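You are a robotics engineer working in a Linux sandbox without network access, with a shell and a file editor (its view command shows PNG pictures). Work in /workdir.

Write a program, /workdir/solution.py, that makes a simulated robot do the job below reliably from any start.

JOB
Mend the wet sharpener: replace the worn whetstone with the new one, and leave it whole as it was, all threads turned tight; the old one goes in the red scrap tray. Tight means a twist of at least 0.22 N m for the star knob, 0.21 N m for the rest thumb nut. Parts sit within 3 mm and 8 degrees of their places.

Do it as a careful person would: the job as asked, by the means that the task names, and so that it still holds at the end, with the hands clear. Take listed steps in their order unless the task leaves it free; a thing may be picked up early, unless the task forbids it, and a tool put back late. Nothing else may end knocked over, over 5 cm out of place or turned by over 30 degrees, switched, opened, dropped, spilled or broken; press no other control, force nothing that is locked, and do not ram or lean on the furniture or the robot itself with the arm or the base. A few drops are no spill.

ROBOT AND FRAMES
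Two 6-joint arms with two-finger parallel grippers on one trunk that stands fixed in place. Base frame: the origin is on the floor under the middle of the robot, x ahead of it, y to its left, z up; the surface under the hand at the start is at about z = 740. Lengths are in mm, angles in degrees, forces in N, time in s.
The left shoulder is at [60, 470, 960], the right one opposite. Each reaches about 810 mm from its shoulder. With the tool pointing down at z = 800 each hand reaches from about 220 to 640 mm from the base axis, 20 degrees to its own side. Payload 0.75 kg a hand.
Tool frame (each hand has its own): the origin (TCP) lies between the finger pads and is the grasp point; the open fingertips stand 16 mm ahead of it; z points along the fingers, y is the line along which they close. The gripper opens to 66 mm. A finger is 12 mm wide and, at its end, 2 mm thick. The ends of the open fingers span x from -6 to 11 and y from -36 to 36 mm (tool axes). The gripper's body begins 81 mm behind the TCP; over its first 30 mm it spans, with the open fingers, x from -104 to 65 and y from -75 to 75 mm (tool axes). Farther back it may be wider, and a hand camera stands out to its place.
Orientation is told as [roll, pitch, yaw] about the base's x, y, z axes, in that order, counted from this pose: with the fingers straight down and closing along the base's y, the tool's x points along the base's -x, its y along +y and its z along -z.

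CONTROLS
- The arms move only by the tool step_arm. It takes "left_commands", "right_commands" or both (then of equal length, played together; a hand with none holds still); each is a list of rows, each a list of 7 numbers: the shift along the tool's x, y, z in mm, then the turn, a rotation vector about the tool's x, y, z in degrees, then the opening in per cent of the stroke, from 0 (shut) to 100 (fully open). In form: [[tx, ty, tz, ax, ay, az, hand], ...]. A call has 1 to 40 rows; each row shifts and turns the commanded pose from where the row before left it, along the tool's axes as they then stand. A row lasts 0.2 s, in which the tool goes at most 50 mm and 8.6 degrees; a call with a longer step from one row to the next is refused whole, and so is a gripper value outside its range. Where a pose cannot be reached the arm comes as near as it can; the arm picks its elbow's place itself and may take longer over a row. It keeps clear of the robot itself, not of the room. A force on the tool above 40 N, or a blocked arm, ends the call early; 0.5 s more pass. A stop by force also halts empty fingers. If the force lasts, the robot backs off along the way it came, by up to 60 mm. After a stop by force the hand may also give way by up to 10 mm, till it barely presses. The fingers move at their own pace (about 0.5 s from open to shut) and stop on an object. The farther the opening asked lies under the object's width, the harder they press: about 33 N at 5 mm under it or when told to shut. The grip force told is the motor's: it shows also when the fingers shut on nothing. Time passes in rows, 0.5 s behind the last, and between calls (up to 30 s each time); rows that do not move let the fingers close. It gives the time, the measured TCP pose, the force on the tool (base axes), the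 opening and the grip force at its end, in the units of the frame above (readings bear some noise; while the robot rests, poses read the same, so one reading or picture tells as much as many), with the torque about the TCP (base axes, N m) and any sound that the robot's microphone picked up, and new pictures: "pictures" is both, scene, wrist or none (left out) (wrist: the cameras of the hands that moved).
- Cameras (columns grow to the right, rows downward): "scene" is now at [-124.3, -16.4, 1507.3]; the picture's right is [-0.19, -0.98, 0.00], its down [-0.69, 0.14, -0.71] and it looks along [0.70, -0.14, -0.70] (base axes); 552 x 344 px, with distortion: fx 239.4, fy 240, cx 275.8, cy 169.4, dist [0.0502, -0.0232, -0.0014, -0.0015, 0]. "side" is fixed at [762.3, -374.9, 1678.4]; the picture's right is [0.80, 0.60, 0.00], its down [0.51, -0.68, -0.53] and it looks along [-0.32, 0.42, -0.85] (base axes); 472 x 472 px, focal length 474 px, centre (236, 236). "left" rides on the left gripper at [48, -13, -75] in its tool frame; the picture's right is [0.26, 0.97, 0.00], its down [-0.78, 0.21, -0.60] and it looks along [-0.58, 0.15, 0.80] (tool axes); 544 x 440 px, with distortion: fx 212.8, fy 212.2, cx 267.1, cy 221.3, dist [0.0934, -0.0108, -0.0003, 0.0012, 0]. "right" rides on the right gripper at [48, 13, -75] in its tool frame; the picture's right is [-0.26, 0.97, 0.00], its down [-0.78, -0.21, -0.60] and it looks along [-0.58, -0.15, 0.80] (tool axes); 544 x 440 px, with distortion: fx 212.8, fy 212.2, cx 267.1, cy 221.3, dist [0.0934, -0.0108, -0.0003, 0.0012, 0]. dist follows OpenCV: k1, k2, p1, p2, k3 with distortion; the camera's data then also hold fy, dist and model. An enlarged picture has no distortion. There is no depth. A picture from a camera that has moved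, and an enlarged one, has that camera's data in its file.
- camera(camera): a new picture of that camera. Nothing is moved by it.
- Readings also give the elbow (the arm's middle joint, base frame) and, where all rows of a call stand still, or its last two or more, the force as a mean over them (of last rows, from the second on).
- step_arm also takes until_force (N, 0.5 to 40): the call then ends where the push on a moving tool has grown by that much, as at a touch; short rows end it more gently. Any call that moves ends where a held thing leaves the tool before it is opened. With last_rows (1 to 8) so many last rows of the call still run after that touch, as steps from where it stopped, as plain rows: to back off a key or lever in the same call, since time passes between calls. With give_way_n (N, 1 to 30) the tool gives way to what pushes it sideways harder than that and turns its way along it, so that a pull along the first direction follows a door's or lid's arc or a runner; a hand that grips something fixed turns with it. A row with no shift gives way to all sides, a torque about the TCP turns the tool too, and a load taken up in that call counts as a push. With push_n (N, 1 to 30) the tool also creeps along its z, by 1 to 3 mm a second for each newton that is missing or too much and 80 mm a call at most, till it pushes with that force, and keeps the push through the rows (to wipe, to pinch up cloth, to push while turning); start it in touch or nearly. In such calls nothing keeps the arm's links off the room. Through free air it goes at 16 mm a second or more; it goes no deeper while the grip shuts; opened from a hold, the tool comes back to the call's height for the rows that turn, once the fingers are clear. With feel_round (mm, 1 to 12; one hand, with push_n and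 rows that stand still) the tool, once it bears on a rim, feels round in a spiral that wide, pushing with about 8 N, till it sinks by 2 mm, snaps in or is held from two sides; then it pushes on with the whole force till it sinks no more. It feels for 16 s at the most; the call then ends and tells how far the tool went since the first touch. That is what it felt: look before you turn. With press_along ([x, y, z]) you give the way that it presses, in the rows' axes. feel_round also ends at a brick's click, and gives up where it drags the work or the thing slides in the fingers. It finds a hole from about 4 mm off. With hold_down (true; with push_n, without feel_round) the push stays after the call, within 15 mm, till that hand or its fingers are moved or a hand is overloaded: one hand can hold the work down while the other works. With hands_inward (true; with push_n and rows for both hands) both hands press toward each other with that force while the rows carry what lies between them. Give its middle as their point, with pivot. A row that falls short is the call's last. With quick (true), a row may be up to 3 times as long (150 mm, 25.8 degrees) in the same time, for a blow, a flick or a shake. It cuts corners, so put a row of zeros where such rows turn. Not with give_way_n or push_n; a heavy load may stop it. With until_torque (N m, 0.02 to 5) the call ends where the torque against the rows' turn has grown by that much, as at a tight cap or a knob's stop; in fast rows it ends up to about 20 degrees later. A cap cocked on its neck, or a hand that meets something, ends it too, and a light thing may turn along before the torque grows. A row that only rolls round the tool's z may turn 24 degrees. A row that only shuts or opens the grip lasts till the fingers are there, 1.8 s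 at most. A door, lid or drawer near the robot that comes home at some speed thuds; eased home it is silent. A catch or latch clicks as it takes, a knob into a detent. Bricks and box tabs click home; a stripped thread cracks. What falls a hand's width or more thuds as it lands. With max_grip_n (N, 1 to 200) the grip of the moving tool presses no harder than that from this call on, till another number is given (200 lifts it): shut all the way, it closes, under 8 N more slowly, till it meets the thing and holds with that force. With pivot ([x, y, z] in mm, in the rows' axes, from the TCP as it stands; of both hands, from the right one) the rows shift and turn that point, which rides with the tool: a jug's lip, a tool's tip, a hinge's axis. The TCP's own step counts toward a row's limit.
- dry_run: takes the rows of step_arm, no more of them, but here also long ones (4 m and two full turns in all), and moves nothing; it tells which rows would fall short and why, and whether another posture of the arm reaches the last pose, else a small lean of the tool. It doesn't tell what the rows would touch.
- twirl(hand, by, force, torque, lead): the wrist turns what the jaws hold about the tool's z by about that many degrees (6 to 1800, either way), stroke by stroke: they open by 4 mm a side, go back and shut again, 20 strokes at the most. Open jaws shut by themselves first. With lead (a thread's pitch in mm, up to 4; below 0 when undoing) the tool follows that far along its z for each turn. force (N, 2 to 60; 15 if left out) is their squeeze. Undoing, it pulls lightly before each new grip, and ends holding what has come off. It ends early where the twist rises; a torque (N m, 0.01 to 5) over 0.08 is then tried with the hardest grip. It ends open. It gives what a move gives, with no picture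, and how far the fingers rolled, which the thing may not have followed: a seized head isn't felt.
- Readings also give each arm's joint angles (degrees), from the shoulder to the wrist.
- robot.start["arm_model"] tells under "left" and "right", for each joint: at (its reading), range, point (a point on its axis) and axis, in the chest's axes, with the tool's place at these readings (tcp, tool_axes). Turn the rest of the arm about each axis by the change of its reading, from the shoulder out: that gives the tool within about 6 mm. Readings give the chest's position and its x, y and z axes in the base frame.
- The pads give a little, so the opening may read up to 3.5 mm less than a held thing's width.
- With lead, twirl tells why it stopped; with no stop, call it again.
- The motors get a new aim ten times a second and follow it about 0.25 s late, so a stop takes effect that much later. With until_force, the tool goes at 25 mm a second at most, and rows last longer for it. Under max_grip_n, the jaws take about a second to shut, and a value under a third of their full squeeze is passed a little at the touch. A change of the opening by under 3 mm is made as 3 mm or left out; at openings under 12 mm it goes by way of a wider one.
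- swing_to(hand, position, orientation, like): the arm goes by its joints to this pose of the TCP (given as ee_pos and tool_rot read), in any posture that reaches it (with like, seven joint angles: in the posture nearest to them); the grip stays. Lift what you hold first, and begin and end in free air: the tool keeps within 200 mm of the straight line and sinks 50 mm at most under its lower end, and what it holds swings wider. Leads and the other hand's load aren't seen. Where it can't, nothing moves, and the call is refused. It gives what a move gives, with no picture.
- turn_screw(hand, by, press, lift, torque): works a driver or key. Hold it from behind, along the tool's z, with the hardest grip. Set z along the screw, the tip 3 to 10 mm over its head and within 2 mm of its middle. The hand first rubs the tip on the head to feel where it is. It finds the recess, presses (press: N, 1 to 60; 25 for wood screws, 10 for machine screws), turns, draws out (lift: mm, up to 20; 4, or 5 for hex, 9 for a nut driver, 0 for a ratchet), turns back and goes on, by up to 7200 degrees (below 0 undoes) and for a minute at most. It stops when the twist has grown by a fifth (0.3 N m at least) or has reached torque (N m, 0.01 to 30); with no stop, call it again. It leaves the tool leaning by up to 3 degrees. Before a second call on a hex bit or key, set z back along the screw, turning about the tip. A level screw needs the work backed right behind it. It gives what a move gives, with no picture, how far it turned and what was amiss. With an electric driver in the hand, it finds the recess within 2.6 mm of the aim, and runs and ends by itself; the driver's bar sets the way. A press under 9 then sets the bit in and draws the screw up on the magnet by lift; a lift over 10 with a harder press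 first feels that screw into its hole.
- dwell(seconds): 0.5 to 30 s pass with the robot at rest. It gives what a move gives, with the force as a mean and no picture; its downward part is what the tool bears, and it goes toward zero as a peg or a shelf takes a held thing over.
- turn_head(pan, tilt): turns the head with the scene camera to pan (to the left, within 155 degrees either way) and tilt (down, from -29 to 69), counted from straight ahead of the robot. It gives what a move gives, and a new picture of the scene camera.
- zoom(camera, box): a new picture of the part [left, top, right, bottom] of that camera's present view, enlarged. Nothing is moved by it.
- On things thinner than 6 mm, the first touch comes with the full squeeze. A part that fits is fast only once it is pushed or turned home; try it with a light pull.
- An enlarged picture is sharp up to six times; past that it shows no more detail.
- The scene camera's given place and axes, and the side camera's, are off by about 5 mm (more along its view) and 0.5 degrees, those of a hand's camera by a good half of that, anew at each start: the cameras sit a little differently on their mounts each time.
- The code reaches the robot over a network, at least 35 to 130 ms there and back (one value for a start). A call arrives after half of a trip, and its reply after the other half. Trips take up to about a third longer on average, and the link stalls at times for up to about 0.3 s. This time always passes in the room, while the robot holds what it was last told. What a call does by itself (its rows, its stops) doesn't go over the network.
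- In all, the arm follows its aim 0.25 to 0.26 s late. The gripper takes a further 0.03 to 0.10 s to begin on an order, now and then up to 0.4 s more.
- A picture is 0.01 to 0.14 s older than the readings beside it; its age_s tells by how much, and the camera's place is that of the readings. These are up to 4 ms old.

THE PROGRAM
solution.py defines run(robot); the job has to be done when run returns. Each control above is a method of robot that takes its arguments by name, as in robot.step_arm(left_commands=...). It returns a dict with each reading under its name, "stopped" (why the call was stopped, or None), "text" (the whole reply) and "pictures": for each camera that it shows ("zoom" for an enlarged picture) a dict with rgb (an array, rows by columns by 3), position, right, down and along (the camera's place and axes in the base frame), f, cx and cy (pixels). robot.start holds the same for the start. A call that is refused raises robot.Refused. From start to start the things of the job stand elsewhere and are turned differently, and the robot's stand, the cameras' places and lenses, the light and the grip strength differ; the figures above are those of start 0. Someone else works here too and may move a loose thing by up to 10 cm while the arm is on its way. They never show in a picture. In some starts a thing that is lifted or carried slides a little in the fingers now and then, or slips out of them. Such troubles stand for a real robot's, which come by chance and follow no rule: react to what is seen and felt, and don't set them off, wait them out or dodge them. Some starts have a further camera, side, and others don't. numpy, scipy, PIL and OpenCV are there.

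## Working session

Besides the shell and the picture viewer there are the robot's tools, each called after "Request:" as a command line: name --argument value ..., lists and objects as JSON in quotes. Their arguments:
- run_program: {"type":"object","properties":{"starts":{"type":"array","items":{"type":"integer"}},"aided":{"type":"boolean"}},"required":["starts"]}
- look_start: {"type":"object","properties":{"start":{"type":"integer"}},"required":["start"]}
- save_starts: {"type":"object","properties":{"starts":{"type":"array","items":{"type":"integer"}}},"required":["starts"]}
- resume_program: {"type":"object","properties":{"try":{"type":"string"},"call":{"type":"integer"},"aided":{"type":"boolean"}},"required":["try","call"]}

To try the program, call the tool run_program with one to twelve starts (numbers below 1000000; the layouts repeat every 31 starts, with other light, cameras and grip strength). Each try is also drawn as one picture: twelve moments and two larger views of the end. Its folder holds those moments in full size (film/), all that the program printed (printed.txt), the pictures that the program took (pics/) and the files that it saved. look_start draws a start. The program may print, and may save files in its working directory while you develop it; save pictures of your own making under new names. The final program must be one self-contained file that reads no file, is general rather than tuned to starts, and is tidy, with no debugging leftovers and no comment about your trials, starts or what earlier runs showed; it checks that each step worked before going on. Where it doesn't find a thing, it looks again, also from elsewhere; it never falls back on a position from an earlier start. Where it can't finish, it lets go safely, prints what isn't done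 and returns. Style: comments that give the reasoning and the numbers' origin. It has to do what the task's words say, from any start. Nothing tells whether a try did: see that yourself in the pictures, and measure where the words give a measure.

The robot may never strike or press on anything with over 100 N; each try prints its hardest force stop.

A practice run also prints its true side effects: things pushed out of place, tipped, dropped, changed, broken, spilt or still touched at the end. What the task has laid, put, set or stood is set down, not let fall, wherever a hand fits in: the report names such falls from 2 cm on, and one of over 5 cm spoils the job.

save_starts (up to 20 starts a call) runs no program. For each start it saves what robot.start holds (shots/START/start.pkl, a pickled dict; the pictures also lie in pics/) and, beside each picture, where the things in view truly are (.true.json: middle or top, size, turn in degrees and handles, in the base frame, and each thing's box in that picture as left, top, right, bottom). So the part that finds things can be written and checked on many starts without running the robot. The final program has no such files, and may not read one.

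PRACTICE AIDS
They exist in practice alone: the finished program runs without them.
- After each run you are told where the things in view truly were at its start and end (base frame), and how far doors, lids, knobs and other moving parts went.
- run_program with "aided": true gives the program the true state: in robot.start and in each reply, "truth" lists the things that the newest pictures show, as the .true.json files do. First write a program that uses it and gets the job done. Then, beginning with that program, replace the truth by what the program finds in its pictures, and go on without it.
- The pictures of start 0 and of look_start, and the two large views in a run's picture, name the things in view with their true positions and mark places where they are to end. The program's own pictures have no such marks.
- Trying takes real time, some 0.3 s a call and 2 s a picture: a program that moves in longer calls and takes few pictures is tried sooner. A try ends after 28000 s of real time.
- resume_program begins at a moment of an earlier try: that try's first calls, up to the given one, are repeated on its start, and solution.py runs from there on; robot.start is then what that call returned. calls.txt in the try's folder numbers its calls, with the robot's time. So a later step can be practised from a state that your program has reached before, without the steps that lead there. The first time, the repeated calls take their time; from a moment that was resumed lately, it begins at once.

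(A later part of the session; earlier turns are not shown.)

```bash
cd /workdir; export OMP_NUM_THREADS=1; grep -v -e "look " -e settle -e " roll " -e slide -e travel runs/036_start128/dbg.txt | awk '($1>=275 && $1<=372) || ($1>=456 && $1<=575) || $1>=697 && $1<=708' | cut -c1-230 | head -120; grep -h "cands.*stone" runs/036_start128/dbg.txt | tail -2 | cut -c1-250
```

```text
 275 DROPPED tool rest [ -16.67 -173.4   190.48] 7 12
 277 !!! Trying to take off the tool rest: forced drop.
 283   cands tool rest cpu 73 [(113, 0.8, [-11.0, -187.0, 44.0], 19), (86, 0.68, [-21.0, -194.0, 60.0], 15), (50, 0.51, [-4.0, -233.0, 21.0], 2)] TRUE [([-18.0, -194.0, 63.0], 17)]
 285   cands tool rest cpu 4 [(154, 0.97, [-17.0, -192.0, 55.0], 19), (132, 0.92, [-19.0, -197.0, 63.0], 16), (14, 0.3, [-10.0, -187.0, 44.0], 23)] TRUE [([-18.0, -194.0, 63.0], 17)]
 285   seen tool rest 0.97 158.33 [ -17.29 -192.48   54.52] err [-0.1 -1.5  0.8] yaw 0.7/2.0 tilt 18.6/17
 287   cands tool rest cpu 4 [(81, 0.64, [-19.0, -192.0, 59.0], 23), (72, 0.62, [-18.0, -194.0, 50.0], 26), (28, 0.32, [-26.0, -189.0, 47.0], 7)] TRUE [([-18.0, -194.0, 63.0], 17)]
 287   seen tool rest 0.83 180 [ -16.42 -193.51   45.99] err [ 1.7 -3.2 -8. ] yaw 3.2/2.0 tilt 22.2/17 BAD
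 287   seen scrap tray 0.96 50 [  70.33 -274.48    0.07] err [0.3 0.5 0.1] yaw -0.2/0.0 tilt 0.1/0
 289   cands tool rest cpu 3 [(118, 0.76, [-19.0, -186.0, 62.0], 24), (55, 0.57, [-16.0, -185.0, 44.0], 26), (21, 0.33, [-8.0, -185.0, 46.0], 21)] TRUE [([-18.0, -194.0, 63.0], 17)]
 289   seen tool rest 0.81 184 [ -17.5  -188.73   45.41] err [ 0.6  1.7 -8.5] yaw 2.0/2.0 tilt 21.2/17 BAD
 289   seen scrap tray 0.96 50 [  70.2  -274.22    0.  ] err [0.2 0.8 0. ] yaw -0.1/0.0 tilt 0.1/0
 294 !!! Trying to take off the tool rest: the fingers came down on something.
 298   cands tool rest cpu 24 [(131, 0.93, [-18.0, -192.0, 56.0], 16), (15, 0.31, [72.0, -105.0, 74.0], 4), (13, 0.28, [-25.0, -208.0, 33.0], 12)] TRUE [([-18.0, -194.0, 63.0], 17)]
 300   cands tool rest cpu 3 [(130, 0.86, [-17.0, -191.0, 53.0], 16), (111, 0.78, [-19.0, -195.0, 61.0], 16), (14, 0.28, [-28.0, -193.0, 57.0], 18)] TRUE [([-18.0, -194.0, 63.0], 17)]
 300   seen tool rest 0.86 150.83 [ -17.28 -191.03   52.86] err [ 0.7  0.3 -0.8] yaw 2.0/2.0 tilt 15.9/17
 302   seen tool rest 0.86 203 [ -17.42 -190.92   54.68] err [-0.   0.4  1. ] yaw 1.1/2.0 tilt 16.5/17
 302   seen scrap tray 0.96 49 [  70.66 -274.37    0.04] err [0.6 0.6 0. ] yaw -0.2/0.0 tilt 0.1/0
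 306   cands tool rest cpu 4 [(117, 0.72, [-19.0, -196.0, 58.0], 23), (102, 0.67, [-21.0, -183.0, 65.0], 28), (40, 0.42, [-23.0, -191.0, 56.0], 18)] TRUE [([-18.0, -194.0, 63.0], 17)]
 306   seen tool rest 0.75 190 [ -16.18 -189.7    45.42] err [ 2.   0.7 -8.5] yaw 3.4/2.0 tilt 21.8/17 BAD
 306 !!! Trying to take off the tool rest: it is not between the fingers.
 310   cands tool rest cpu 23 [(139, 0.91, [-17.0, -194.0, 54.0], 19), (122, 0.86, [-20.0, -202.0, 62.0], 22), (122, 0.86, [-16.0, -190.0, 48.0], 22)] TRUE [([-18.0, -194.0, 63.0], 17)]
 312   cands tool rest cpu 2 [(130, 0.88, [-18.0, -192.0, 59.0], 19), (17, 0.32, [-11.0, -186.0, 43.0], 23), (9, 0.22, [-4.0, -191.0, 26.0], 2)] TRUE [([-18.0, -194.0, 63.0], 17)]
 312   seen tool rest 0.88 146.67 [ -17.95 -192.2    58.61] err [ 0.6 -1.4  4.8] yaw 3.1/2.0 tilt 19.4/17 BAD
 314   cands tool rest cpu 2 [(163, 0.95, [-18.0, -200.0, 56.0], 18), (153, 0.9, [-18.0, -188.0, 56.0], 14), (116, 0.77, [-19.0, -185.0, 62.0], 21)] TRUE [([-18.0, -194.0, 63.0], 17)]
 314   seen tool rest 0.95 172.5 [ -17.69 -199.6    55.93] err [ 0.2 -8.6  2.2] yaw 2.2/2.0 tilt 17.7/17 BAD
 314   seen scrap tray 0.96 46 [  70.4  -274.74   -0.04] err [ 0.4  0.3 -0. ] yaw -0.1/0.0 tilt 0.1/0
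 318   cands tool rest cpu 3 [(90, 0.64, [-17.0, -208.0, 50.0], 16), (90, 0.63, [-19.0, -203.0, 58.0], 25), (43, 0.46, [-16.0, -193.0, 48.0], 27)] TRUE [([-18.0, -194.0, 63.0], 17)]
 318   seen tool rest 0.72 185 [ -16.85 -199.63   46.12] err [ 1.4 -9.4 -7.9] yaw 3.7/2.0 tilt 22.6/17 BAD
 318 !!! Trying to take off the tool rest: it is not between the fingers.
 322   cands tool rest cpu 27 [(119, 0.88, [-18.0, -196.0, 57.0], 18), (113, 0.86, [-17.0, -201.0, 60.0], 20), (112, 0.85, [-19.0, -190.0, 48.0], 20)] TRUE [([-18.0, -194.0, 63.0], 17)]
 325   cands tool rest cpu 4 [(81, 0.74, [-18.0, -194.0, 57.0], 20), (17, 0.34, [-7.0, -194.0, 59.0], 21), (10, 0.24, [-31.0, -201.0, 16.0], 5)] TRUE [([-18.0, -194.0, 63.0], 17)]
 325   UNSEEN tool rest 0.74 109.17 [ -17.71 -193.51   56.98] err [ 0.8 -2.8  3.2] yaw 3.0/2.0 tilt 19.6/17 BAD
 327   cands tool rest cpu 195 [(56, 0.6, [-30.0, 381.0, 0.0], 18), (54, 0.58, [-28.0, 376.0, 16.0], 21), (54, 0.58, [-52.0, 375.0, 19.0], 19)] TRUE [([-18.0, -194.0, 63.0], 17)]
 328   cands tool rest cpu 60 [(111, 0.93, [-11.0, -198.0, 43.0], 17), (106, 0.86, [-36.0, -182.0, 77.0], 20), (56, 0.58, [-5.0, -259.0, 22.0], 1)] TRUE [([-18.0, -194.0, 63.0], 17)]
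 330   cands tool rest cpu 4 [(157, 0.94, [-17.0, -193.0, 56.0], 19), (128, 0.84, [-17.0, -195.0, 62.0], 15), (13, 0.26, [-9.0, -193.0, 57.0], 19)] TRUE [([-18.0, -194.0, 63.0], 17)]
 330   seen tool rest 0.94 168.33 [ -17.32 -192.73   55.56] err [ 0.2 -1.8  1.8] yaw 1.5/2.0 tilt 18.5/17
 332   cands tool rest cpu 2 [(145, 0.87, [-18.0, -192.0, 53.0], 17), (89, 0.68, [-19.0, -183.0, 59.0], 25), (31, 0.41, [-14.0, -186.0, 45.0], 23)] TRUE [([-18.0, -194.0, 63.0], 17)]
 332   seen tool rest 0.84 181 [ -16.84 -193.69   45.68] err [ 1.3 -3.4 -8.3] yaw 3.4/2.0 tilt 22.3/17 BAD
 332   seen scrap tray 0.96 50 [  70.84 -274.82    0.04] err [0.8 0.2 0. ] yaw -0.2/0.0 tilt 0.1/0
 334   cands tool rest cpu 2 [(118, 0.75, [-19.0, -187.0, 61.0], 24), (89, 0.67, [-18.0, -192.0, 52.0], 24), (28, 0.38, [-19.0, -189.0, 41.0], 9)] TRUE [([-18.0, -194.0, 63.0], 17)]
 334   seen tool rest 0.81 184 [ -17.75 -188.93   45.45] err [ 0.4  1.5 -8.5] yaw 2.2/2.0 tilt 21.2/17 BAD
 334   seen scrap tray 0.98 50 [  70.14 -274.36   -0.05] err [ 0.2  0.7 -0. ] yaw 0.1/0.0 tilt 0.3/0
 339 !!! Trying to take off the tool rest: the fingers came down on something.
 343   cands tool rest cpu 14 [(135, 0.94, [-18.0, -192.0, 56.0], 16), (14, 0.3, [73.0, -105.0, 73.0], 3), (12, 0.27, [-25.0, -208.0, 31.0], 11)] TRUE [([-17.0, -194.0, 63.0], 17)]
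 345   cands tool rest cpu 2 [(136, 0.94, [-17.0, -191.0, 54.0], 18), (126, 0.87, [-16.0, -189.0, 48.0], 17), (23, 0.39, [-23.0, -194.0, 61.0], 12)] TRUE [([-17.0, -194.0, 63.0], 17)]
 345   seen tool rest 0.94 145.0 [ -17.26 -191.38   53.85] err [-0.  -0.4  0.1] yaw 2.8/3.0 tilt 17.8/17
 347   cands tool rest cpu 2 [(166, 0.9, [-17.0, -188.0, 56.0], 15), (114, 0.75, [-18.0, -185.0, 61.0], 18), (37, 0.42, [-24.0, -200.0, 63.0], 13)] TRUE [([-17.0, -194.0, 63.0], 17)]
 347   seen tool rest 0.9 185.0 [ -16.94 -188.2    55.95] err [-0.6  3.4  2.4] yaw 1.4/3.0 tilt 14.9/17 BAD
 347   seen scrap tray 0.96 47 [  70.33 -274.92   -0.01] err [ 0.3  0.1 -0. ] yaw -0.1/0.0 tilt 0.1/0
 351   cands tool rest cpu 3 [(124, 0.75, [-19.0, -198.0, 59.0], 23), (86, 0.64, [-17.0, -200.0, 52.0], 27), (80, 0.6, [-19.0, -176.0, 62.0], 24)] TRUE [([-17.0, -194.0, 63.0], 17)]
 351   seen tool rest 0.83 220 [ -16.71 -186.45   53.54] err [ 0.2  4.9 -0.1] yaw 1.9/3.0 tilt 15.9/17 BAD
 354   took tool rest 5.3 32.8 [-6.6   0.   25.77]
 359   held tool rest 0.78 90 [ 0.05 -0.37 -0.33  0.42  0.17 -0.26]  err [-0.1  5.  -1.5] yaw 0.6/1.0 tilt 0.5/1 BAD
 359   seen scrap tray 1.0 27 [  71.05 -275.94    0.09] err [ 1.  -0.9  0.1] yaw 0.1/0.0 tilt 0.2/0
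 371   seen tool rest 0.98 238 [ -47.36 -279.49   -0.3 ] err [ 0.7 -0.5  0.4] yaw 0.1/0.0 tilt 0.6/0
 371 ===== 9 take off the star knob t 872.7 wall 1551 cpu 504
 456 DROPPED star knob [ 19.21  -8.51 170.24] 7 25
 458 !!! Trying to take off the star knob: forced drop.
 463   cands star knob cpu 1 [(40, 0.93, [49.0, -30.0, 105.0], 2), (11, 0.6, [51.0, -19.0, 105.0], 0)] TRUE [([51.0, -31.0, 115.0], 180)]
 465   cands star knob cpu 5 [(41, 0.82, [51.0, -31.0, 126.0], 178), (39, 0.9, [51.0, -32.0, 101.0], 2), (31, 0.73, [60.0, -32.0, 111.0], 49)] TRUE [([51.0, -31.0, 115.0], 180)]
 465   seen star knob 0.82 50.0 [ 50.75 -30.68 125.99] err [-0.5  0.6  0.5] yaw -157.0/223.0 tilt 1.9/180
 465   plan star knob cpu 1 lie [ 0. -0. -1.] ('right', array([ 0.42, -0.48, -0.77]), array([-0.64,  0.  ,  0.77]))
 470   cands star knob cpu 1 [(40, 0.93, [50.0, -33.0, 105.0], 2), (24, 0.79, [46.0, -24.0, 105.0], 0), (13, 0.67, [54.0, -24.0, 105.0], 1)] TRUE [([51.0, -31.0, 115.0], 180)]
 472   cands star knob cpu 4 [(56, 0.94, [51.0, -33.0, 101.0], 4), (37, 0.78, [51.0, -31.0, 126.0], 180), (31, 0.81, [53.0, -27.0, 105.0], 25)] TRUE [([51.0, -31.0, 115.0], 180)]
 472   seen star knob 0.94 60.0 [ 50.88 -32.78 101.4 ] err [-0.8 -1.4 -3.1] yaw 58.7/223.0 tilt 4.2/180
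 472   plan star knob cpu 1 lie [ 0.   -0.07  1.  ] None
 474   cands star knob cpu 1 [(59, 0.9, [51.0, -31.0, 125.0], 179), (55, 0.91, [52.0, -31.0, 100.0], 3), (42, 0.82, [57.0, -34.0, 103.0], 18)] TRUE [([51.0, -31.0, 115.0], 180)]
 474   seen star knob 0.9 65.83 [ 50.74 -30.76 125.05] err [-0.4  0.1 -0.4] yaw -156.3/223.0 tilt 1.2/180
 474   plan star knob cpu 0 lie [-0.  0. -1.] ('right', array([ 0., -0., -1.]), array([0., 0., 1.]))
 477   seen star knob 0.9 76 [ 51.01 -30.95 126.13] err [0.1 0.  0.6] yaw -11.6/223.0 tilt 0.4/180
 481   cands star knob cpu 3 [(54, 0.81, [51.0, -31.0, 126.0], 179), (40, 0.61, [55.0, -34.0, 131.0], 139), (36, 0.61, [50.0, -31.0, 105.0], 5)] TRUE [([51.0, -31.0, 115.0], 180)]
 481   seen star knob 0.85 83 [ 51.11 -30.92 126.25] err [0.2 0.1 0.8] yaw -11.2/223.0 tilt 0.5/180
 485   took star knob 32.4 32.9 [ 2.4   0.   -1.06]
 490   held star knob 0.61 57 [-0.2  -0.11 -0.22  0.07 -0.17  0.45]  err [0.3 0.3 0.2] yaw -90.4/144.0 tilt 0.3/180
 499   seen star knob 0.91 74 [ 54.5  -95.61  96.09] err [-0.4  0.4  0.6] yaw -90.2/144.0 tilt 0.7/180
 499   plan star knob cpu 1 lie [ 0.  0. -1.] ('right', array([ 0.  ,  0.77, -0.64]), array([-0.77,  0.  ,  0.64]))
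 502   seen star knob 0.84 71 [ 54.69 -95.64  96.01] err [-0.3  0.5  0.5] yaw -90.2/144.0 tilt 1.0/180
 507   seen star knob 0.72 68 [ 54.65 -95.79  96.41] err [-0.3  0.3  0.9] yaw -89.6/144.0 tilt 0.3/180
 511   took star knob 32.4 32.9 [-5.3   0.    4.56]
 516   held star knob 0.25 23 [ 1.08  0.07  0.62  0.07 -0.2  -0.15]  err [-2.2 -2.6  1.6] yaw 45.5/238.0 tilt 89.6/89
 540   seen star knob 0.74 53 [-97.32 310.9   14.73] err [-0.8  0.4 -2.3] yaw 111.6/240.0 tilt 89.8/90
 540   plan star knob cpu 2 lie [1. 0. 0.] ('left', array([-0.33, -0.69, -0.64]), array([-0.64,  0.  , -0.77]))
 544   seen star knob 0.52 36 [-96.79 311.72  14.7 ] err [ 0.   1.  -2.3] yaw 123.3/240.0 tilt 89.8/90
 549   UNSEEN star knob 0.45 39 [-94.91 310.23  15.21] err [ 1.3 -0.1 -1.8] yaw -169.8/240.0 tilt 89.8/90
 549 !!! Trying to take off the star knob: it is not between the fingers.
 553   cands star knob cpu 6 [(27, 0.69, [-91.0, 324.0, 21.0], 179), (23, 0.7, [-91.0, 324.0, -0.0], 2), (22, 0.81, [-188.0, 262.0, -13.0], 2)] TRUE [([-92.0, 320.0, 17.0], 90)]
 555   cands star knob cpu 4 [(9, 0.4, [-192.0, 249.0, -9.0], 20), (8, 0.37, [-194.0, 255.0, 11.0], 176), (8, 0.41, [-194.0, 264.0, -10.0], 22)] TRUE [([-92.0, 320.0, 17.0], 90)]
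 555   UNSEEN star knob 0.4 21.66 [-191.61  248.93   -9.43] err [-102.3  -73.6  -16.6] yaw 37.3/240.0 tilt 20.4/90 BAD
 557   cands star knob cpu 7 [(22, 0.54, [-104.0, 323.0, 21.0], 178), (21, 0.58, [-105.0, 326.0, -3.0], 2), (18, 0.53, [-99.0, 311.0, 16.0], 91)] TRUE [([-92.0, 320.0, 17.0], 90)]
 557   UNSEEN star knob 0.54 40.03 [-103.96  323.4    21.08] err [-12.3   3.7  -6.4] yaw -141.2/240.0 tilt 2.4/90 BAD
 558 TEXT left hand out of reach, approached as far as the arm can: row 5 (row 5: the arm would meet the robot's body; short by 5.0 mm and 0.0 degrees)
 558 !!! Trying to take off the star knob: out of reach.
 562   cands star knob cpu 6 [(40, 0.96, [-95.0, 310.0, 15.0], 87), (12, 0.55, [-113.0, 381.0, 1.0], 3), (11, 0.57, [-229.0, 253.0, -12.0], 2)] TRUE [([-92.0, 320.0, 17.0], 90)]
 564   cands star knob cpu 7 [(34, 0.83, [-98.0, 310.0, 14.0], 88), (16, 0.49, [-88.0, 319.0, 22.0], 176), (15, 0.51, [-93.0, 316.0, 5.0], 43)] TRUE [([-92.0, 320.0, 17.0], 90)]
 564   seen star knob 0.83 40.48 [-97.52 309.97  13.96] err [-0.3 -0.9 -2.6] yaw 165.3/240.0 tilt 87.7/90
 564   plan star knob cpu 1 lie [0.99 0.15 0.04] ('left', array([-0.28, -0.69, -0.67]), array([-0.64,  0.  , -0.77]))
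 567   seen star knob 0.93 62 [-97.57 309.79  15.54] err [-0.4 -1.1 -1. ] yaw 158.1/240.0 tilt 87.6/90
 571   seen star knob 0.89 84 [-98.52 309.23  15.29] err [-1.  -1.9 -1.4] yaw 153.7/240.0 tilt 88.3/90
 574   took star knob 32.4 32.6 [-5.38  0.   20.17]
 697 DROPPED new stone [ 97.81 152.07 179.26] 18 27
 699 !!! Trying to fit the new stone: forced drop.
 708 !!! Trying to fit the new stone: the new stone is not to be seen.
   7   cands new stone cpu 1 [(168, 0.99, [86.0, 275.0, 11.0], 0), (17, 0.32, [68.0, 272.0, 11.0], 2), (2, 0.1, [4.0, 237.0, 12.0], 1)] TRUE [([85.0, 275.0, 22.0], 0)]
   8   cands new stone cpu 0 [(6, 0.2, [-10.0, -235.0, 35.0], 10), (5, 0.18, [18.0, -223.0, 34.0], 3), (4, 0.16, [21.0, -234.0, 34.0], 5)] TRUE [([85.0, 275.0, 22.0], 0)]
```

```bash
cd /workdir; cat t/loc.py t/srch2.py; sed -n 60,125p src/1_geometry.py; grep -n "class Star" -A40 src/2_shapes.py | head -60
```

```text
# offline locate / see_held against truth on logged looks.  loc.py [name filter] runs...
exec(open('/workdir/t/inhand.py').read().split("if __name__")[0])
from collections import defaultdict
def cases(runs,filt):
    for run in runs:
        for e in load(run):
            if e['kind']!='look' or not e['truth']: continue
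            for name in dict.fromkeys(s[0] for s in e.get('seen',[])):
                if filt in name: yield run,e,name
def evaluate(runs,filt,verbose=True,cache={}):
    key=(tuple(runs),filt)
    if key not in cache: cache[key]=list(cases(runs,filt))
    R=defaultdict(list); rng=np.random.default_rng(1)
    for run,e,name in cache[key]:
        b,v,Q,riders=scene_of(e); p=Q[name]
        if e['held']: continue
        c,t=truth(e,p,p.pose)
        if c is None or t['tilt']>3: continue
        d=c-apply(p.pose,centre(p))
        if length(d)>12: continue
        p.pose=upright(at(*(d+rng.normal(0,1,3)))@p.pose)
        if p.period==72: p.pose=at(*p.pose[:3,3],t['yaw']+90-90+rng.normal(0,5))
        kind=name.replace('left ','').replace('right ','')+(' seat' if p.guided(p.pose) else ' stand')
        got=[]; old=Bench.accept
        def acc(part,pose,found,*a): got.append(found); return old(part,pose,found,*a)
        b.accept=acc; ok=b.locate(v,p,riders); err=apply(p.pose,centre(p))-c
        R[kind].append((*(err@e['tool'][:3,:3]),ok,got[-1].share,tilt(p.pose)))
        if verbose and (not ok or length(err)>2.3): print('   ',run,e['call'],name,ok,[(round(g.share,2),int(g.count)) for g in got],err.round(1))
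    for k,r in sorted(R.items()):
        r=np.array(r,float); g=r[r[:,3]>0]
        print(f"{k:20s} n {len(r):3d} fail {len(r)-len(g)} mean {g[:,:3].mean(0)} sd {g[:,:3].std(0)} max {np.abs(g[:,:3]).max(0).round(1)} share min {r[:,4].min():.2f} med {np.median(r[:,4]):.2f} tilt {g[:,5].max():.1f}")
RUNS=[os.path.basename(r) for r in sorted(glob.glob('/workdir/runs/02[789]_*')+glob.glob('/workdir/runs/0[3-9]?_*'))]
if __name__=='__main__': evaluate(sys.argv[2:] or RUNS,sys.argv[1])
# srch2.py RUN part kind:call ...
exec(open('/workdir/t/inhand.py').read().split("if __name__")[0])
run=sys.argv[1]; L={e['call']:e for e in load(run)}
for it in sys.argv[3:]:
    kind,call=it.split(':'); e=L[int(call)]; b,v,Q,riders=scene_of(e); p=Q[sys.argv[2]]
    tc,t=truth(e,p,p.pose)
    if kind in 'LR': c=np.array([20,-220 if kind=='R' else 220,0.]); span=(180,230)
    elif kind=='c': c=tc+(3,-4,0); span=(20,20)
    else: c=apply(p.pose,p.middle); c[2]=b.relief(p,6).under(c[None])[0]+p.middle[2]; span=(110,110)
    t0=time.time(); fits=b.candidates(v,p,c,span,riders)
    print(run,it,'true',tc.round(),t['tilt'],'centre',c.round(),f'cpu {time.time()-t0:.0f}',*[f"({merit((q,g)):.0f} {g.share:.2f} t{np.degrees(np.arccos(np.clip(q[2,2],-1,1))):.0f} e{length(apply(q,centre(p))-tc):.0f})" for q,g in fits[:5]],flush=True)

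def frame(R=np.eye(3), place=ORIGIN):
    T = np.eye(4)
    T[:3, :3], T[:3, 3] = R, place
    return T


def at(x=0, y=0, z=0, yaw=0):
    """The pose of an upright thing."""
    return frame(turn(yaw * EZ), (x, y, z))


def down(place, yaw=0, pitch=0):
    """The pose of a tool that points down; pitch leans the hand to its camera's side."""
    return frame(turn(yaw * EZ) @ turn(-pitch * EY) @ DOWN, place)


def up(T, by):
    return at(z=by) @ T


def inverse(T):
    return frame(T[:3, :3].T, -T[:3, :3].T @ T[:3, 3])


def apply(T, points):
    return np.asarray(points, float) @ T[:3, :3].T + T[:3, 3]


def shifted(T, change, pivot):
    """T, shifted by change[:3] and turned about the pivot by change[3:]."""
    R = turn(change[3:])
    return frame(R, pivot + change[:3] - R @ pivot) @ T


def offset(T, reference, point=ORIGIN):
    """The shift (of a point that rides with the pose) and the turn from the reference to T."""
    return np.r_[apply(T, point) - apply(reference, point),
                 turn_vector(T[:3, :3] @ reference[:3, :3].T)]


def heading(v):
    return np.degrees(np.arctan2(v[1], v[0]))


def upright(T):
    return at(*T[:3, 3], heading(T[:, 0]))


def tilt(T):
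    return np.degrees(np.arccos(min(1.0, abs(T[2, 2]))))


def toppled(T):
    return T[2, 2] < 0.75       # by more than about 40 degrees


def first(items):
    return items[0]


def spaced(low, high, step):
    """Even steps, none longer than step, from low to high."""
    return np.linspace(low, high, int(np.ceil(abs(high - low) / step)) + 1)


102:class Star(Round):
103-    """A prism whose radius swells five times round by the height of its lobes."""
104-
105-    def __init__(self, radius, lobe, z, tone):
106-        super().__init__(radius, z, tone=tone)
107-        self.lobe = lobe
108-
109-    def edges(self, eye, step):
110-        angles, out = compass(self.radius, step)
111-        radius = (self.radius + self.lobe * np.cos(5 * angles))[:, None]
112-        swell = (-5 * self.lobe * np.sin(5 * angles))[:, None]
113-        ring, normals = radius * out, unit(radius * out - swell * np.cross(EZ, out))
114-        for name in ("far", "foot"):
115-            yield self.rim(eye, name, ring, normals)
116-        facing = (normals * (eye - ring)).sum(1)
117-        for k in np.flatnonzero(facing * np.roll(facing, 1) < 0):       # where the wall turns away
118-            k -= abs(facing[k - 1]) < abs(facing[k])
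119-            yield straight_edge(ring[k] + self.bottom * EZ, ring[k] + self.top * EZ, normals[k],
120-                                self.tone, step)
121-
122-    def hides(self, eye, sights, grow):
123-        # The shape's own edges (grow < 0) can only be hidden by its core.
124-        core = Round(self.radius + np.sign(grow) * self.lobe, (self.bottom, self.top))
125-        return core.hides(eye, sights, grow)
126-
127-
128-class Spot:
129-    """A flat round patch that differs in tone from what surrounds it."""
130-
131-    def __init__(self, radius, z, tone, place=(0, 0)):
132-        self.radius, self.tone, self.middle = radius, tone, np.array([*place, z])
133-        self.bottom = self.top = z
134-
135-    def edges(self, eye, step):
136-        _, out = compass(self.radius, step)
137-        yield edge_rows(self.middle + self.radius * out, np.cross(EZ, out), out, self.tone)
138-
139-    def hides(self, eye, sights, grow):
140-        return np.zeros(len(sights), bool)
141-
142-    def covers(self, points):
```

```bash
cd /workdir; wc -l src/*.py; cat build.sh; cat src/1_geometry.py src/2_*.py
```

```text
  142 src/1_geometry.py
  246 src/2_shapes.py
  222 src/3_vision.py
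  241 src/4_model.py
  184 src/5_arm.py
  254 src/6_hand.py
  259 src/7_bench.py
  462 src/8_job.py
 2010 total
#!/bin/bash
# ./build.sh [dev files] : final program, plus optional debug hooks
first=1
for f in src/[1-8]_*.py "$@"; do
  [ $first = 1 ] || printf '\n\n'
  first=0
  cat "$f"
done > solution.py
"""Replace the worn whetstone of the wet sharpener with the new one.

The sharpener comes apart from the top: drip feeder, two thumb nuts, tool rest, star knob and
flange are laid on its board, the worn stone goes into the tray, and the new stone and the other
parts go back in reverse order, as the leaflet shows.

The fits leave one or two millimetres, and the arms' readings are off by far more than that. So
all places come from the cameras: outline models of the sharpener and its parts are matched to the
edges in the pictures. The match of the sharpener calibrates the hand that took the picture; the
match of a part tells where it lies, or how it sits between the fingers.

Lengths are in mm, angles in degrees, forces in N and torques in N m. A pose is a 4 x 4 matrix,
and is given in the sharpener's frame unless said otherwise: the origin lies on the board's top
under the spindle, x points to the drip feeder, y to the left and z up.
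"""
from collections import namedtuple
from functools import lru_cache
from itertools import islice, product

import cv2
import numpy as np
from scipy.linalg import block_diag
from scipy.spatial import ConvexHull


class Trouble(Exception):
    """A step went wrong in a way that a fresh attempt may put right."""


class GiveUp(Exception):
    """The job cannot be carried on."""


# ------------------------------------------------------------------------------------- geometry

EX, EY, EZ = np.eye(3)
ORIGIN = np.zeros(3)
DOWN = np.diag([-1.0, 1.0, -1.0])       # the tool's axes at roll, pitch and yaw zero


def length(v):
    return np.linalg.norm(v, axis=-1)


def unit(v):
    v = np.asarray(v, float)
    return v / np.maximum(length(v), 1e-9)[..., None]


def turn(vector):
    """The rotation matrix of a rotation vector."""
    return cv2.Rodrigues(np.radians(np.asarray(vector, float)))[0]


def turn_vector(R):
    """The rotation vector of a rotation matrix."""
    skew = np.array([R[2, 1] - R[1, 2], R[0, 2] - R[2, 0], R[1, 0] - R[0, 1]]) / 2
    return unit(skew) * np.degrees(np.arctan2(length(skew), (np.trace(R) - 1) / 2))


def frame(R=np.eye(3), place=ORIGIN):
    T = np.eye(4)
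    T[:3, :3], T[:3, 3] = R, place
    return T


def at(x=0, y=0, z=0, yaw=0):
    """The pose of an upright thing."""
    return frame(turn(yaw * EZ), (x, y, z))


def down(place, yaw=0, pitch=0):
    """The pose of a tool that points down; pitch leans the hand to its camera's side."""
    return frame(turn(yaw * EZ) @ turn(-pitch * EY) @ DOWN, place)


def up(T, by):
    return at(z=by) @ T


def inverse(T):
    return frame(T[:3, :3].T, -T[:3, :3].T @ T[:3, 3])


def apply(T, points):
    return np.asarray(points, float) @ T[:3, :3].T + T[:3, 3]


def shifted(T, change, pivot):
    """T, shifted by change[:3] and turned about the pivot by change[3:]."""
    R = turn(change[3:])
    return frame(R, pivot + change[:3] - R @ pivot) @ T


def offset(T, reference, point=ORIGIN):
    """The shift (of a point that rides with the pose) and the turn from the reference to T."""
    return np.r_[apply(T, point) - apply(reference, point),
                 turn_vector(T[:3, :3] @ reference[:3, :3].T)]


def heading(v):
    return np.degrees(np.arctan2(v[1], v[0]))


def upright(T):
    return at(*T[:3, 3], heading(T[:, 0]))


def tilt(T):
    return np.degrees(np.arccos(min(1.0, abs(T[2, 2]))))


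def toppled(T):
    return T[2, 2] < 0.75       # by more than about 40 degrees


def first(items):
    return items[0]


def spaced(low, high, step):
    """Even steps, none longer than step, from low to high."""
    return np.linspace(low, high, int(np.ceil(abs(high - low) / step)) + 1)


def eased(count):
    """Shares of a way, slow at both ends, with no step longer than one in count."""
    return (1 - np.cos(np.linspace(0, np.pi, int(count * np.pi / 2) + 2)[1:])) / 2


def lattice(*axes):
    return np.stack(np.meshgrid(*axes, indexing="ij"), -1).reshape(-1, len(axes))


def variances(*spreads):
    return np.diag(np.square(np.hstack(spreads).astype(float)))


def kalman(state, covariance, slope, residual, noise):
    """A state and its covariance after a measurement that differs by residual."""
    gain = covariance @ slope.T @ np.linalg.inv(slope @ covariance @ slope.T + noise)
    return state + gain @ residual, covariance - gain @ slope @ covariance
# --------------------------------------------------------------------------------------- shapes
# A shape tells which of its edges face an eye, which lines of sight it blocks and which ground it
# covers. Edges are rows of 12 numbers: a point, the edge's direction, the outward direction and
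# a tone, which is how the shape's colour differs from its background's (a direction in Lab).
# Going by colour differences rather than colours makes the match indifferent to light and cast.

ANY = (0, 0, 0)
DARK, BRIGHT = (-1, 0, 0), (1, 0, 0)
GREEN, BLUE, RED = (0, -1, 0), (0, 0, -1), (0, 0.9, 0.45)
ORANGE, BRASS = (0.1, 0.7, 0.7), (0.3, 0, 0.95)
BLACK_ON_GREEN = (-0.7, 0.7, 0)


def edge_rows(points, along, outward, tone, keep=slice(None)):
    columns = [np.broadcast_to(c, points.shape) for c in (points, along, outward, tone)]
    return np.hstack(columns)[keep]


def straight_edge(a, b, outward, tone, step):
    count = max(4, int(length(b - a) / step))
    shares = (np.arange(count) + 0.5) / count
    return edge_rows(a + shares[:, None] * (b - a), unit(b - a), outward, tone)


def compass(radius, step):
    """Angles round a circle, about step apart on it, and the outward direction at each."""
    count = max(15, int(2 * np.pi * radius / step))
    angles = (np.arange(count) + 0.5) * 2 * np.pi / count
    return angles, np.stack([np.cos(angles), np.sin(angles), np.zeros(count)], 1)


def slab_span(eye, sights, low, high):
    """The shares of the lines of sight at which they enter and leave the range low to high."""
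    sights = np.where(np.abs(sights) < 1e-9, 1e-9, sights)
    a, b = (low - eye) / sights, (high - eye) / sights
    return np.minimum(a, b), np.maximum(a, b)


def tube_span(eye, sights, radius):
    """As slab_span, for an endless tube round the z axis."""
    square = length(sights[:, :2]) ** 2 + 1e-12
    middle = -(sights[:, :2] @ eye[:2]) / square
    room = middle ** 2 - (eye[:2] @ eye[:2] - radius ** 2) / square
    half = np.sqrt(np.maximum(room, 0))
    return np.where(room > 0, middle - half, 9.0), np.where(room > 0, middle + half, -9.0)


class Round:
    """A cylinder or ring round z. show names the edges that are sharp enough to match: the rims
    top, base, bore and floor (the bore's lower end), and far, foot and side, which are the top,
    the base and the wall only where they are on the outline."""

    def __init__(self, radius, z, place=(0, 0), bore=0, tone=ANY, show=""):
        self.radius, self.bore, self.tone, self.show = radius, bore, tone, show.split()
        self.bottom, self.top = z
        self.axis = np.array([*place, 0.0])
        self.middle = self.axis + self.top * EZ

    def edges(self, eye, step):
        eye = eye - self.axis
        for name in self.show:
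            if name == "side":
                yield from self.sides(eye, step)
                continue
            radius, sign = (self.bore, -1) if name in ("bore", "floor") else (self.radius, 1)
            _, out = compass(radius, step)
            yield self.rim(eye, name, radius * out, sign * out)

    def rim(self, eye, name, ring, normals):
        """A rim is on the outline where either its wall or its face is turned to the eye."""
        z, face = (self.bottom, -EZ) if name in ("base", "foot", "floor") else (self.top, EZ)
        points = ring + z * EZ
        outlined = ((normals * (eye - points)).sum(1) > 0) != ((eye - points) @ face > 0)
        return edge_rows(self.axis + points, np.cross(EZ, normals), normals + face,
                         np.outer(outlined, self.tone), outlined | (name not in ("far", "foot")))

    def sides(self, eye, step):
        distance = length(eye[:2])
        if distance > 1.3 * self.radius:
            for sign in (-1, 1):
                angle = np.arctan2(eye[1], eye[0]) + sign * np.arccos(self.radius / distance)
                out = np.array([np.cos(angle), np.sin(angle), 0])
                foot = self.axis + self.radius * out
                yield straight_edge(foot + (self.bottom + 0.5) * EZ, foot + (self.top - 0.5) * EZ,
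                                    out, self.tone, step)

    def hides(self, eye, sights, grow):
        eye = eye - self.axis
        a, b = slab_span(eye[2], sights[:, 2], self.bottom - grow, self.top + grow)
        c, d = tube_span(eye, sights, self.radius + grow)
        enter, leave = np.maximum(np.maximum(a, c), 0), np.minimum(np.minimum(b, d), 1)
        if not self.bore:
            return enter < leave
        c, d = tube_span(eye, sights, self.bore - grow)
        return (enter < leave) & ((enter < c) | (d < leave))

    def covers(self, points):
        distance = np.hypot(points[:, 0] - self.axis[0], points[:, 1] - self.axis[1])
        return (distance <= self.radius) & (distance >= self.bore)


class Star(Round):
    """A prism whose radius swells five times round by the height of its lobes."""

    def __init__(self, radius, lobe, z, tone):
        super().__init__(radius, z, tone=tone)
        self.lobe = lobe

    def edges(self, eye, step):
        angles, out = compass(self.radius, step)
        radius = (self.radius + self.lobe * np.cos(5 * angles))[:, None]
        swell = (-5 * self.lobe * np.sin(5 * angles))[:, None]
        ring, normals = radius * out, unit(radius * out - swell * np.cross(EZ, out))
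        for name in ("far", "foot"):
            yield self.rim(eye, name, ring, normals)
        facing = (normals * (eye - ring)).sum(1)
        for k in np.flatnonzero(facing * np.roll(facing, 1) < 0):       # where the wall turns away
            k -= abs(facing[k - 1]) < abs(facing[k])
            yield straight_edge(ring[k] + self.bottom * EZ, ring[k] + self.top * EZ, normals[k],
                                self.tone, step)

    def hides(self, eye, sights, grow):
        # The shape's own edges (grow < 0) can only be hidden by its core.
        core = Round(self.radius + np.sign(grow) * self.lobe, (self.bottom, self.top))
        return core.hides(eye, sights, grow)


class Spot:
    """A flat round patch that differs in tone from what surrounds it."""

    def __init__(self, radius, z, tone, place=(0, 0)):
        self.radius, self.tone, self.middle = radius, tone, np.array([*place, z])
        self.bottom = self.top = z

    def edges(self, eye, step):
        _, out = compass(self.radius, step)
        yield edge_rows(self.middle + self.radius * out, np.cross(EZ, out), out, self.tone)

    def hides(self, eye, sights, grow):
        return np.zeros(len(sights), bool)

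    def covers(self, points):
        return np.zeros(len(points), bool)


class Block:
    """A box with edges rounded by soft; with a wall, it is open at the top. show names the edges to
    match: top, side and foot on the outline, and with crease also between two faces in view."""

    def __init__(self, x, y, z, soft=0, wall=np.inf, tone=ANY, show=""):
        self.low, self.high = np.array([x, y, z], float).T
        self.soft, self.wall, self.tone, self.show = soft, wall, tone, show.split()
        self.middle, (self.bottom, self.top) = (self.low + self.high) / 2, z

    def edges(self, eye, step):
        half = (self.high - self.low) / 2 - self.soft
        for axis in range(3):
            along, across, over = np.roll(np.eye(3), -axis, 0)
            for u, v in ((a * across, b * over) for a in (-1, 1) for b in (-1, 1)):
                if ("foot", "side", "top")[int((u + v)[2]) + 1] in self.show:
                    middle, run = self.middle + (u + v) * half, along * half
                    for normal, outward, tone in self.rims(eye - middle, u, v):
                        rim = middle + self.soft * normal
                        yield straight_edge(rim - run, rim + run, outward, tone, step)

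    def rims(self, eye, u, v):
        """How the rounded edge between the faces that look along u and v shows to the eye."""
        a, b = eye @ u, eye @ v
        if min(a, b) > self.soft:
            if "crease" in self.show:
                yield unit(u + v), u, ANY
            return
        graze = np.arccos(min(1.0, self.soft / max(np.hypot(a, b), 1e-9)))
        for angle in (np.arctan2(b, a) - graze, np.arctan2(b, a) + graze):
            if np.cos(angle) > 0 and np.sin(angle) > 0:
                normal = np.cos(angle) * u + np.sin(angle) * v
                yield normal, normal, self.tone

    def hides(self, eye, sights, grow):
        inset = 0.42 * self.soft - grow         # 1 - 1 / sqrt(3): inside the rounded corners
        enter, leave = slab_span(eye, sights, self.low + inset, self.high - inset)
        enter, leave = np.maximum(enter.max(1), 0), leave.min(1)
        # An open box hides only what lies beyond it.
        return (enter < np.minimum(leave, 1)) & (np.isinf(self.wall) | (leave < 1))

    def covers(self, points):
        depth = np.minimum(points[:, :2] - self.low[:2], self.high[:2] - points[:, :2]).min(1)
        return (depth >= 0) & (depth <= self.wall)


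class Hull:
    """A dark convex body, with some lines on it to match."""

    def __init__(self, corners, lines=()):
        self.middle, self.lines = np.mean(corners, 0), lines
        self.planes = ConvexHull(corners).equations

    def edges(self, eye, step):
        for a, b in self.lines:
            normal = unit(np.cross(b - a, eye - a))
            yield straight_edge(a, b, normal * np.sign(normal @ (a - self.middle)), DARK, step)

    def hides(self, eye, sights, grow):
        height = self.planes[:, :3] @ eye + self.planes[:, 3] - grow
        slope = sights @ self.planes[:, :3].T
        crossing = -height / np.where(np.abs(slope) < 1e-9, 1e-9, slope)
        return np.where(slope < 0, crossing, 0).max(1) < np.where(slope >= 0, crossing, 1).min(1)


class Body:
    """Shapes that move as one."""

    def __init__(self, shapes, pose=np.eye(4)):
        self.shapes, self.pose = shapes, pose

    def moved(self, move):
        return Body(self.shapes, move @ self.pose)


class Relief:
    """A map of how high things stand on and round the board. The hands always come straight
    from above, so a hand that clears this map also has a free way there and back."""

    CELL = 2.0
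    X, Y = spaced(-300, 400, CELL), spaced(-640, 640, CELL)

    def __init__(self, bodies, margin):
        """Everything counts as wider by the margin."""
        maps = [self.chart(tuple(b.shapes), *b.pose[:3, 3], heading(b.pose[:, 0])) for b in bodies]
        size = 2 * int(round(margin / self.CELL)) + 1
        disc = cv2.getStructuringElement(cv2.MORPH_ELLIPSE, (size, size))
        self.heights = cv2.dilate(np.max(maps, 0), disc)

    @staticmethod
    @lru_cache(32)
    def chart(shapes, x, y, z, yaw):
        local = apply(inverse(at(x, y, 0, yaw)), lattice(Relief.X, Relief.Y, [0]))
        tops = [np.where(shape.covers(local), shape.top + z, TABLE) for shape in shapes]
        return np.float32(np.max(tops, 0)).reshape(len(Relief.X), len(Relief.Y))

    def under(self, points):
        cells = np.rint((points[:, :2] - (self.X[0], self.Y[0])) / self.CELL).astype(int)
        return self.heights[tuple(np.clip(cells, 0, np.subtract(self.heights.shape, 1)).T)]

    def clearance(self, points):
        return (points[:, 2] - self.under(points)).min()
```

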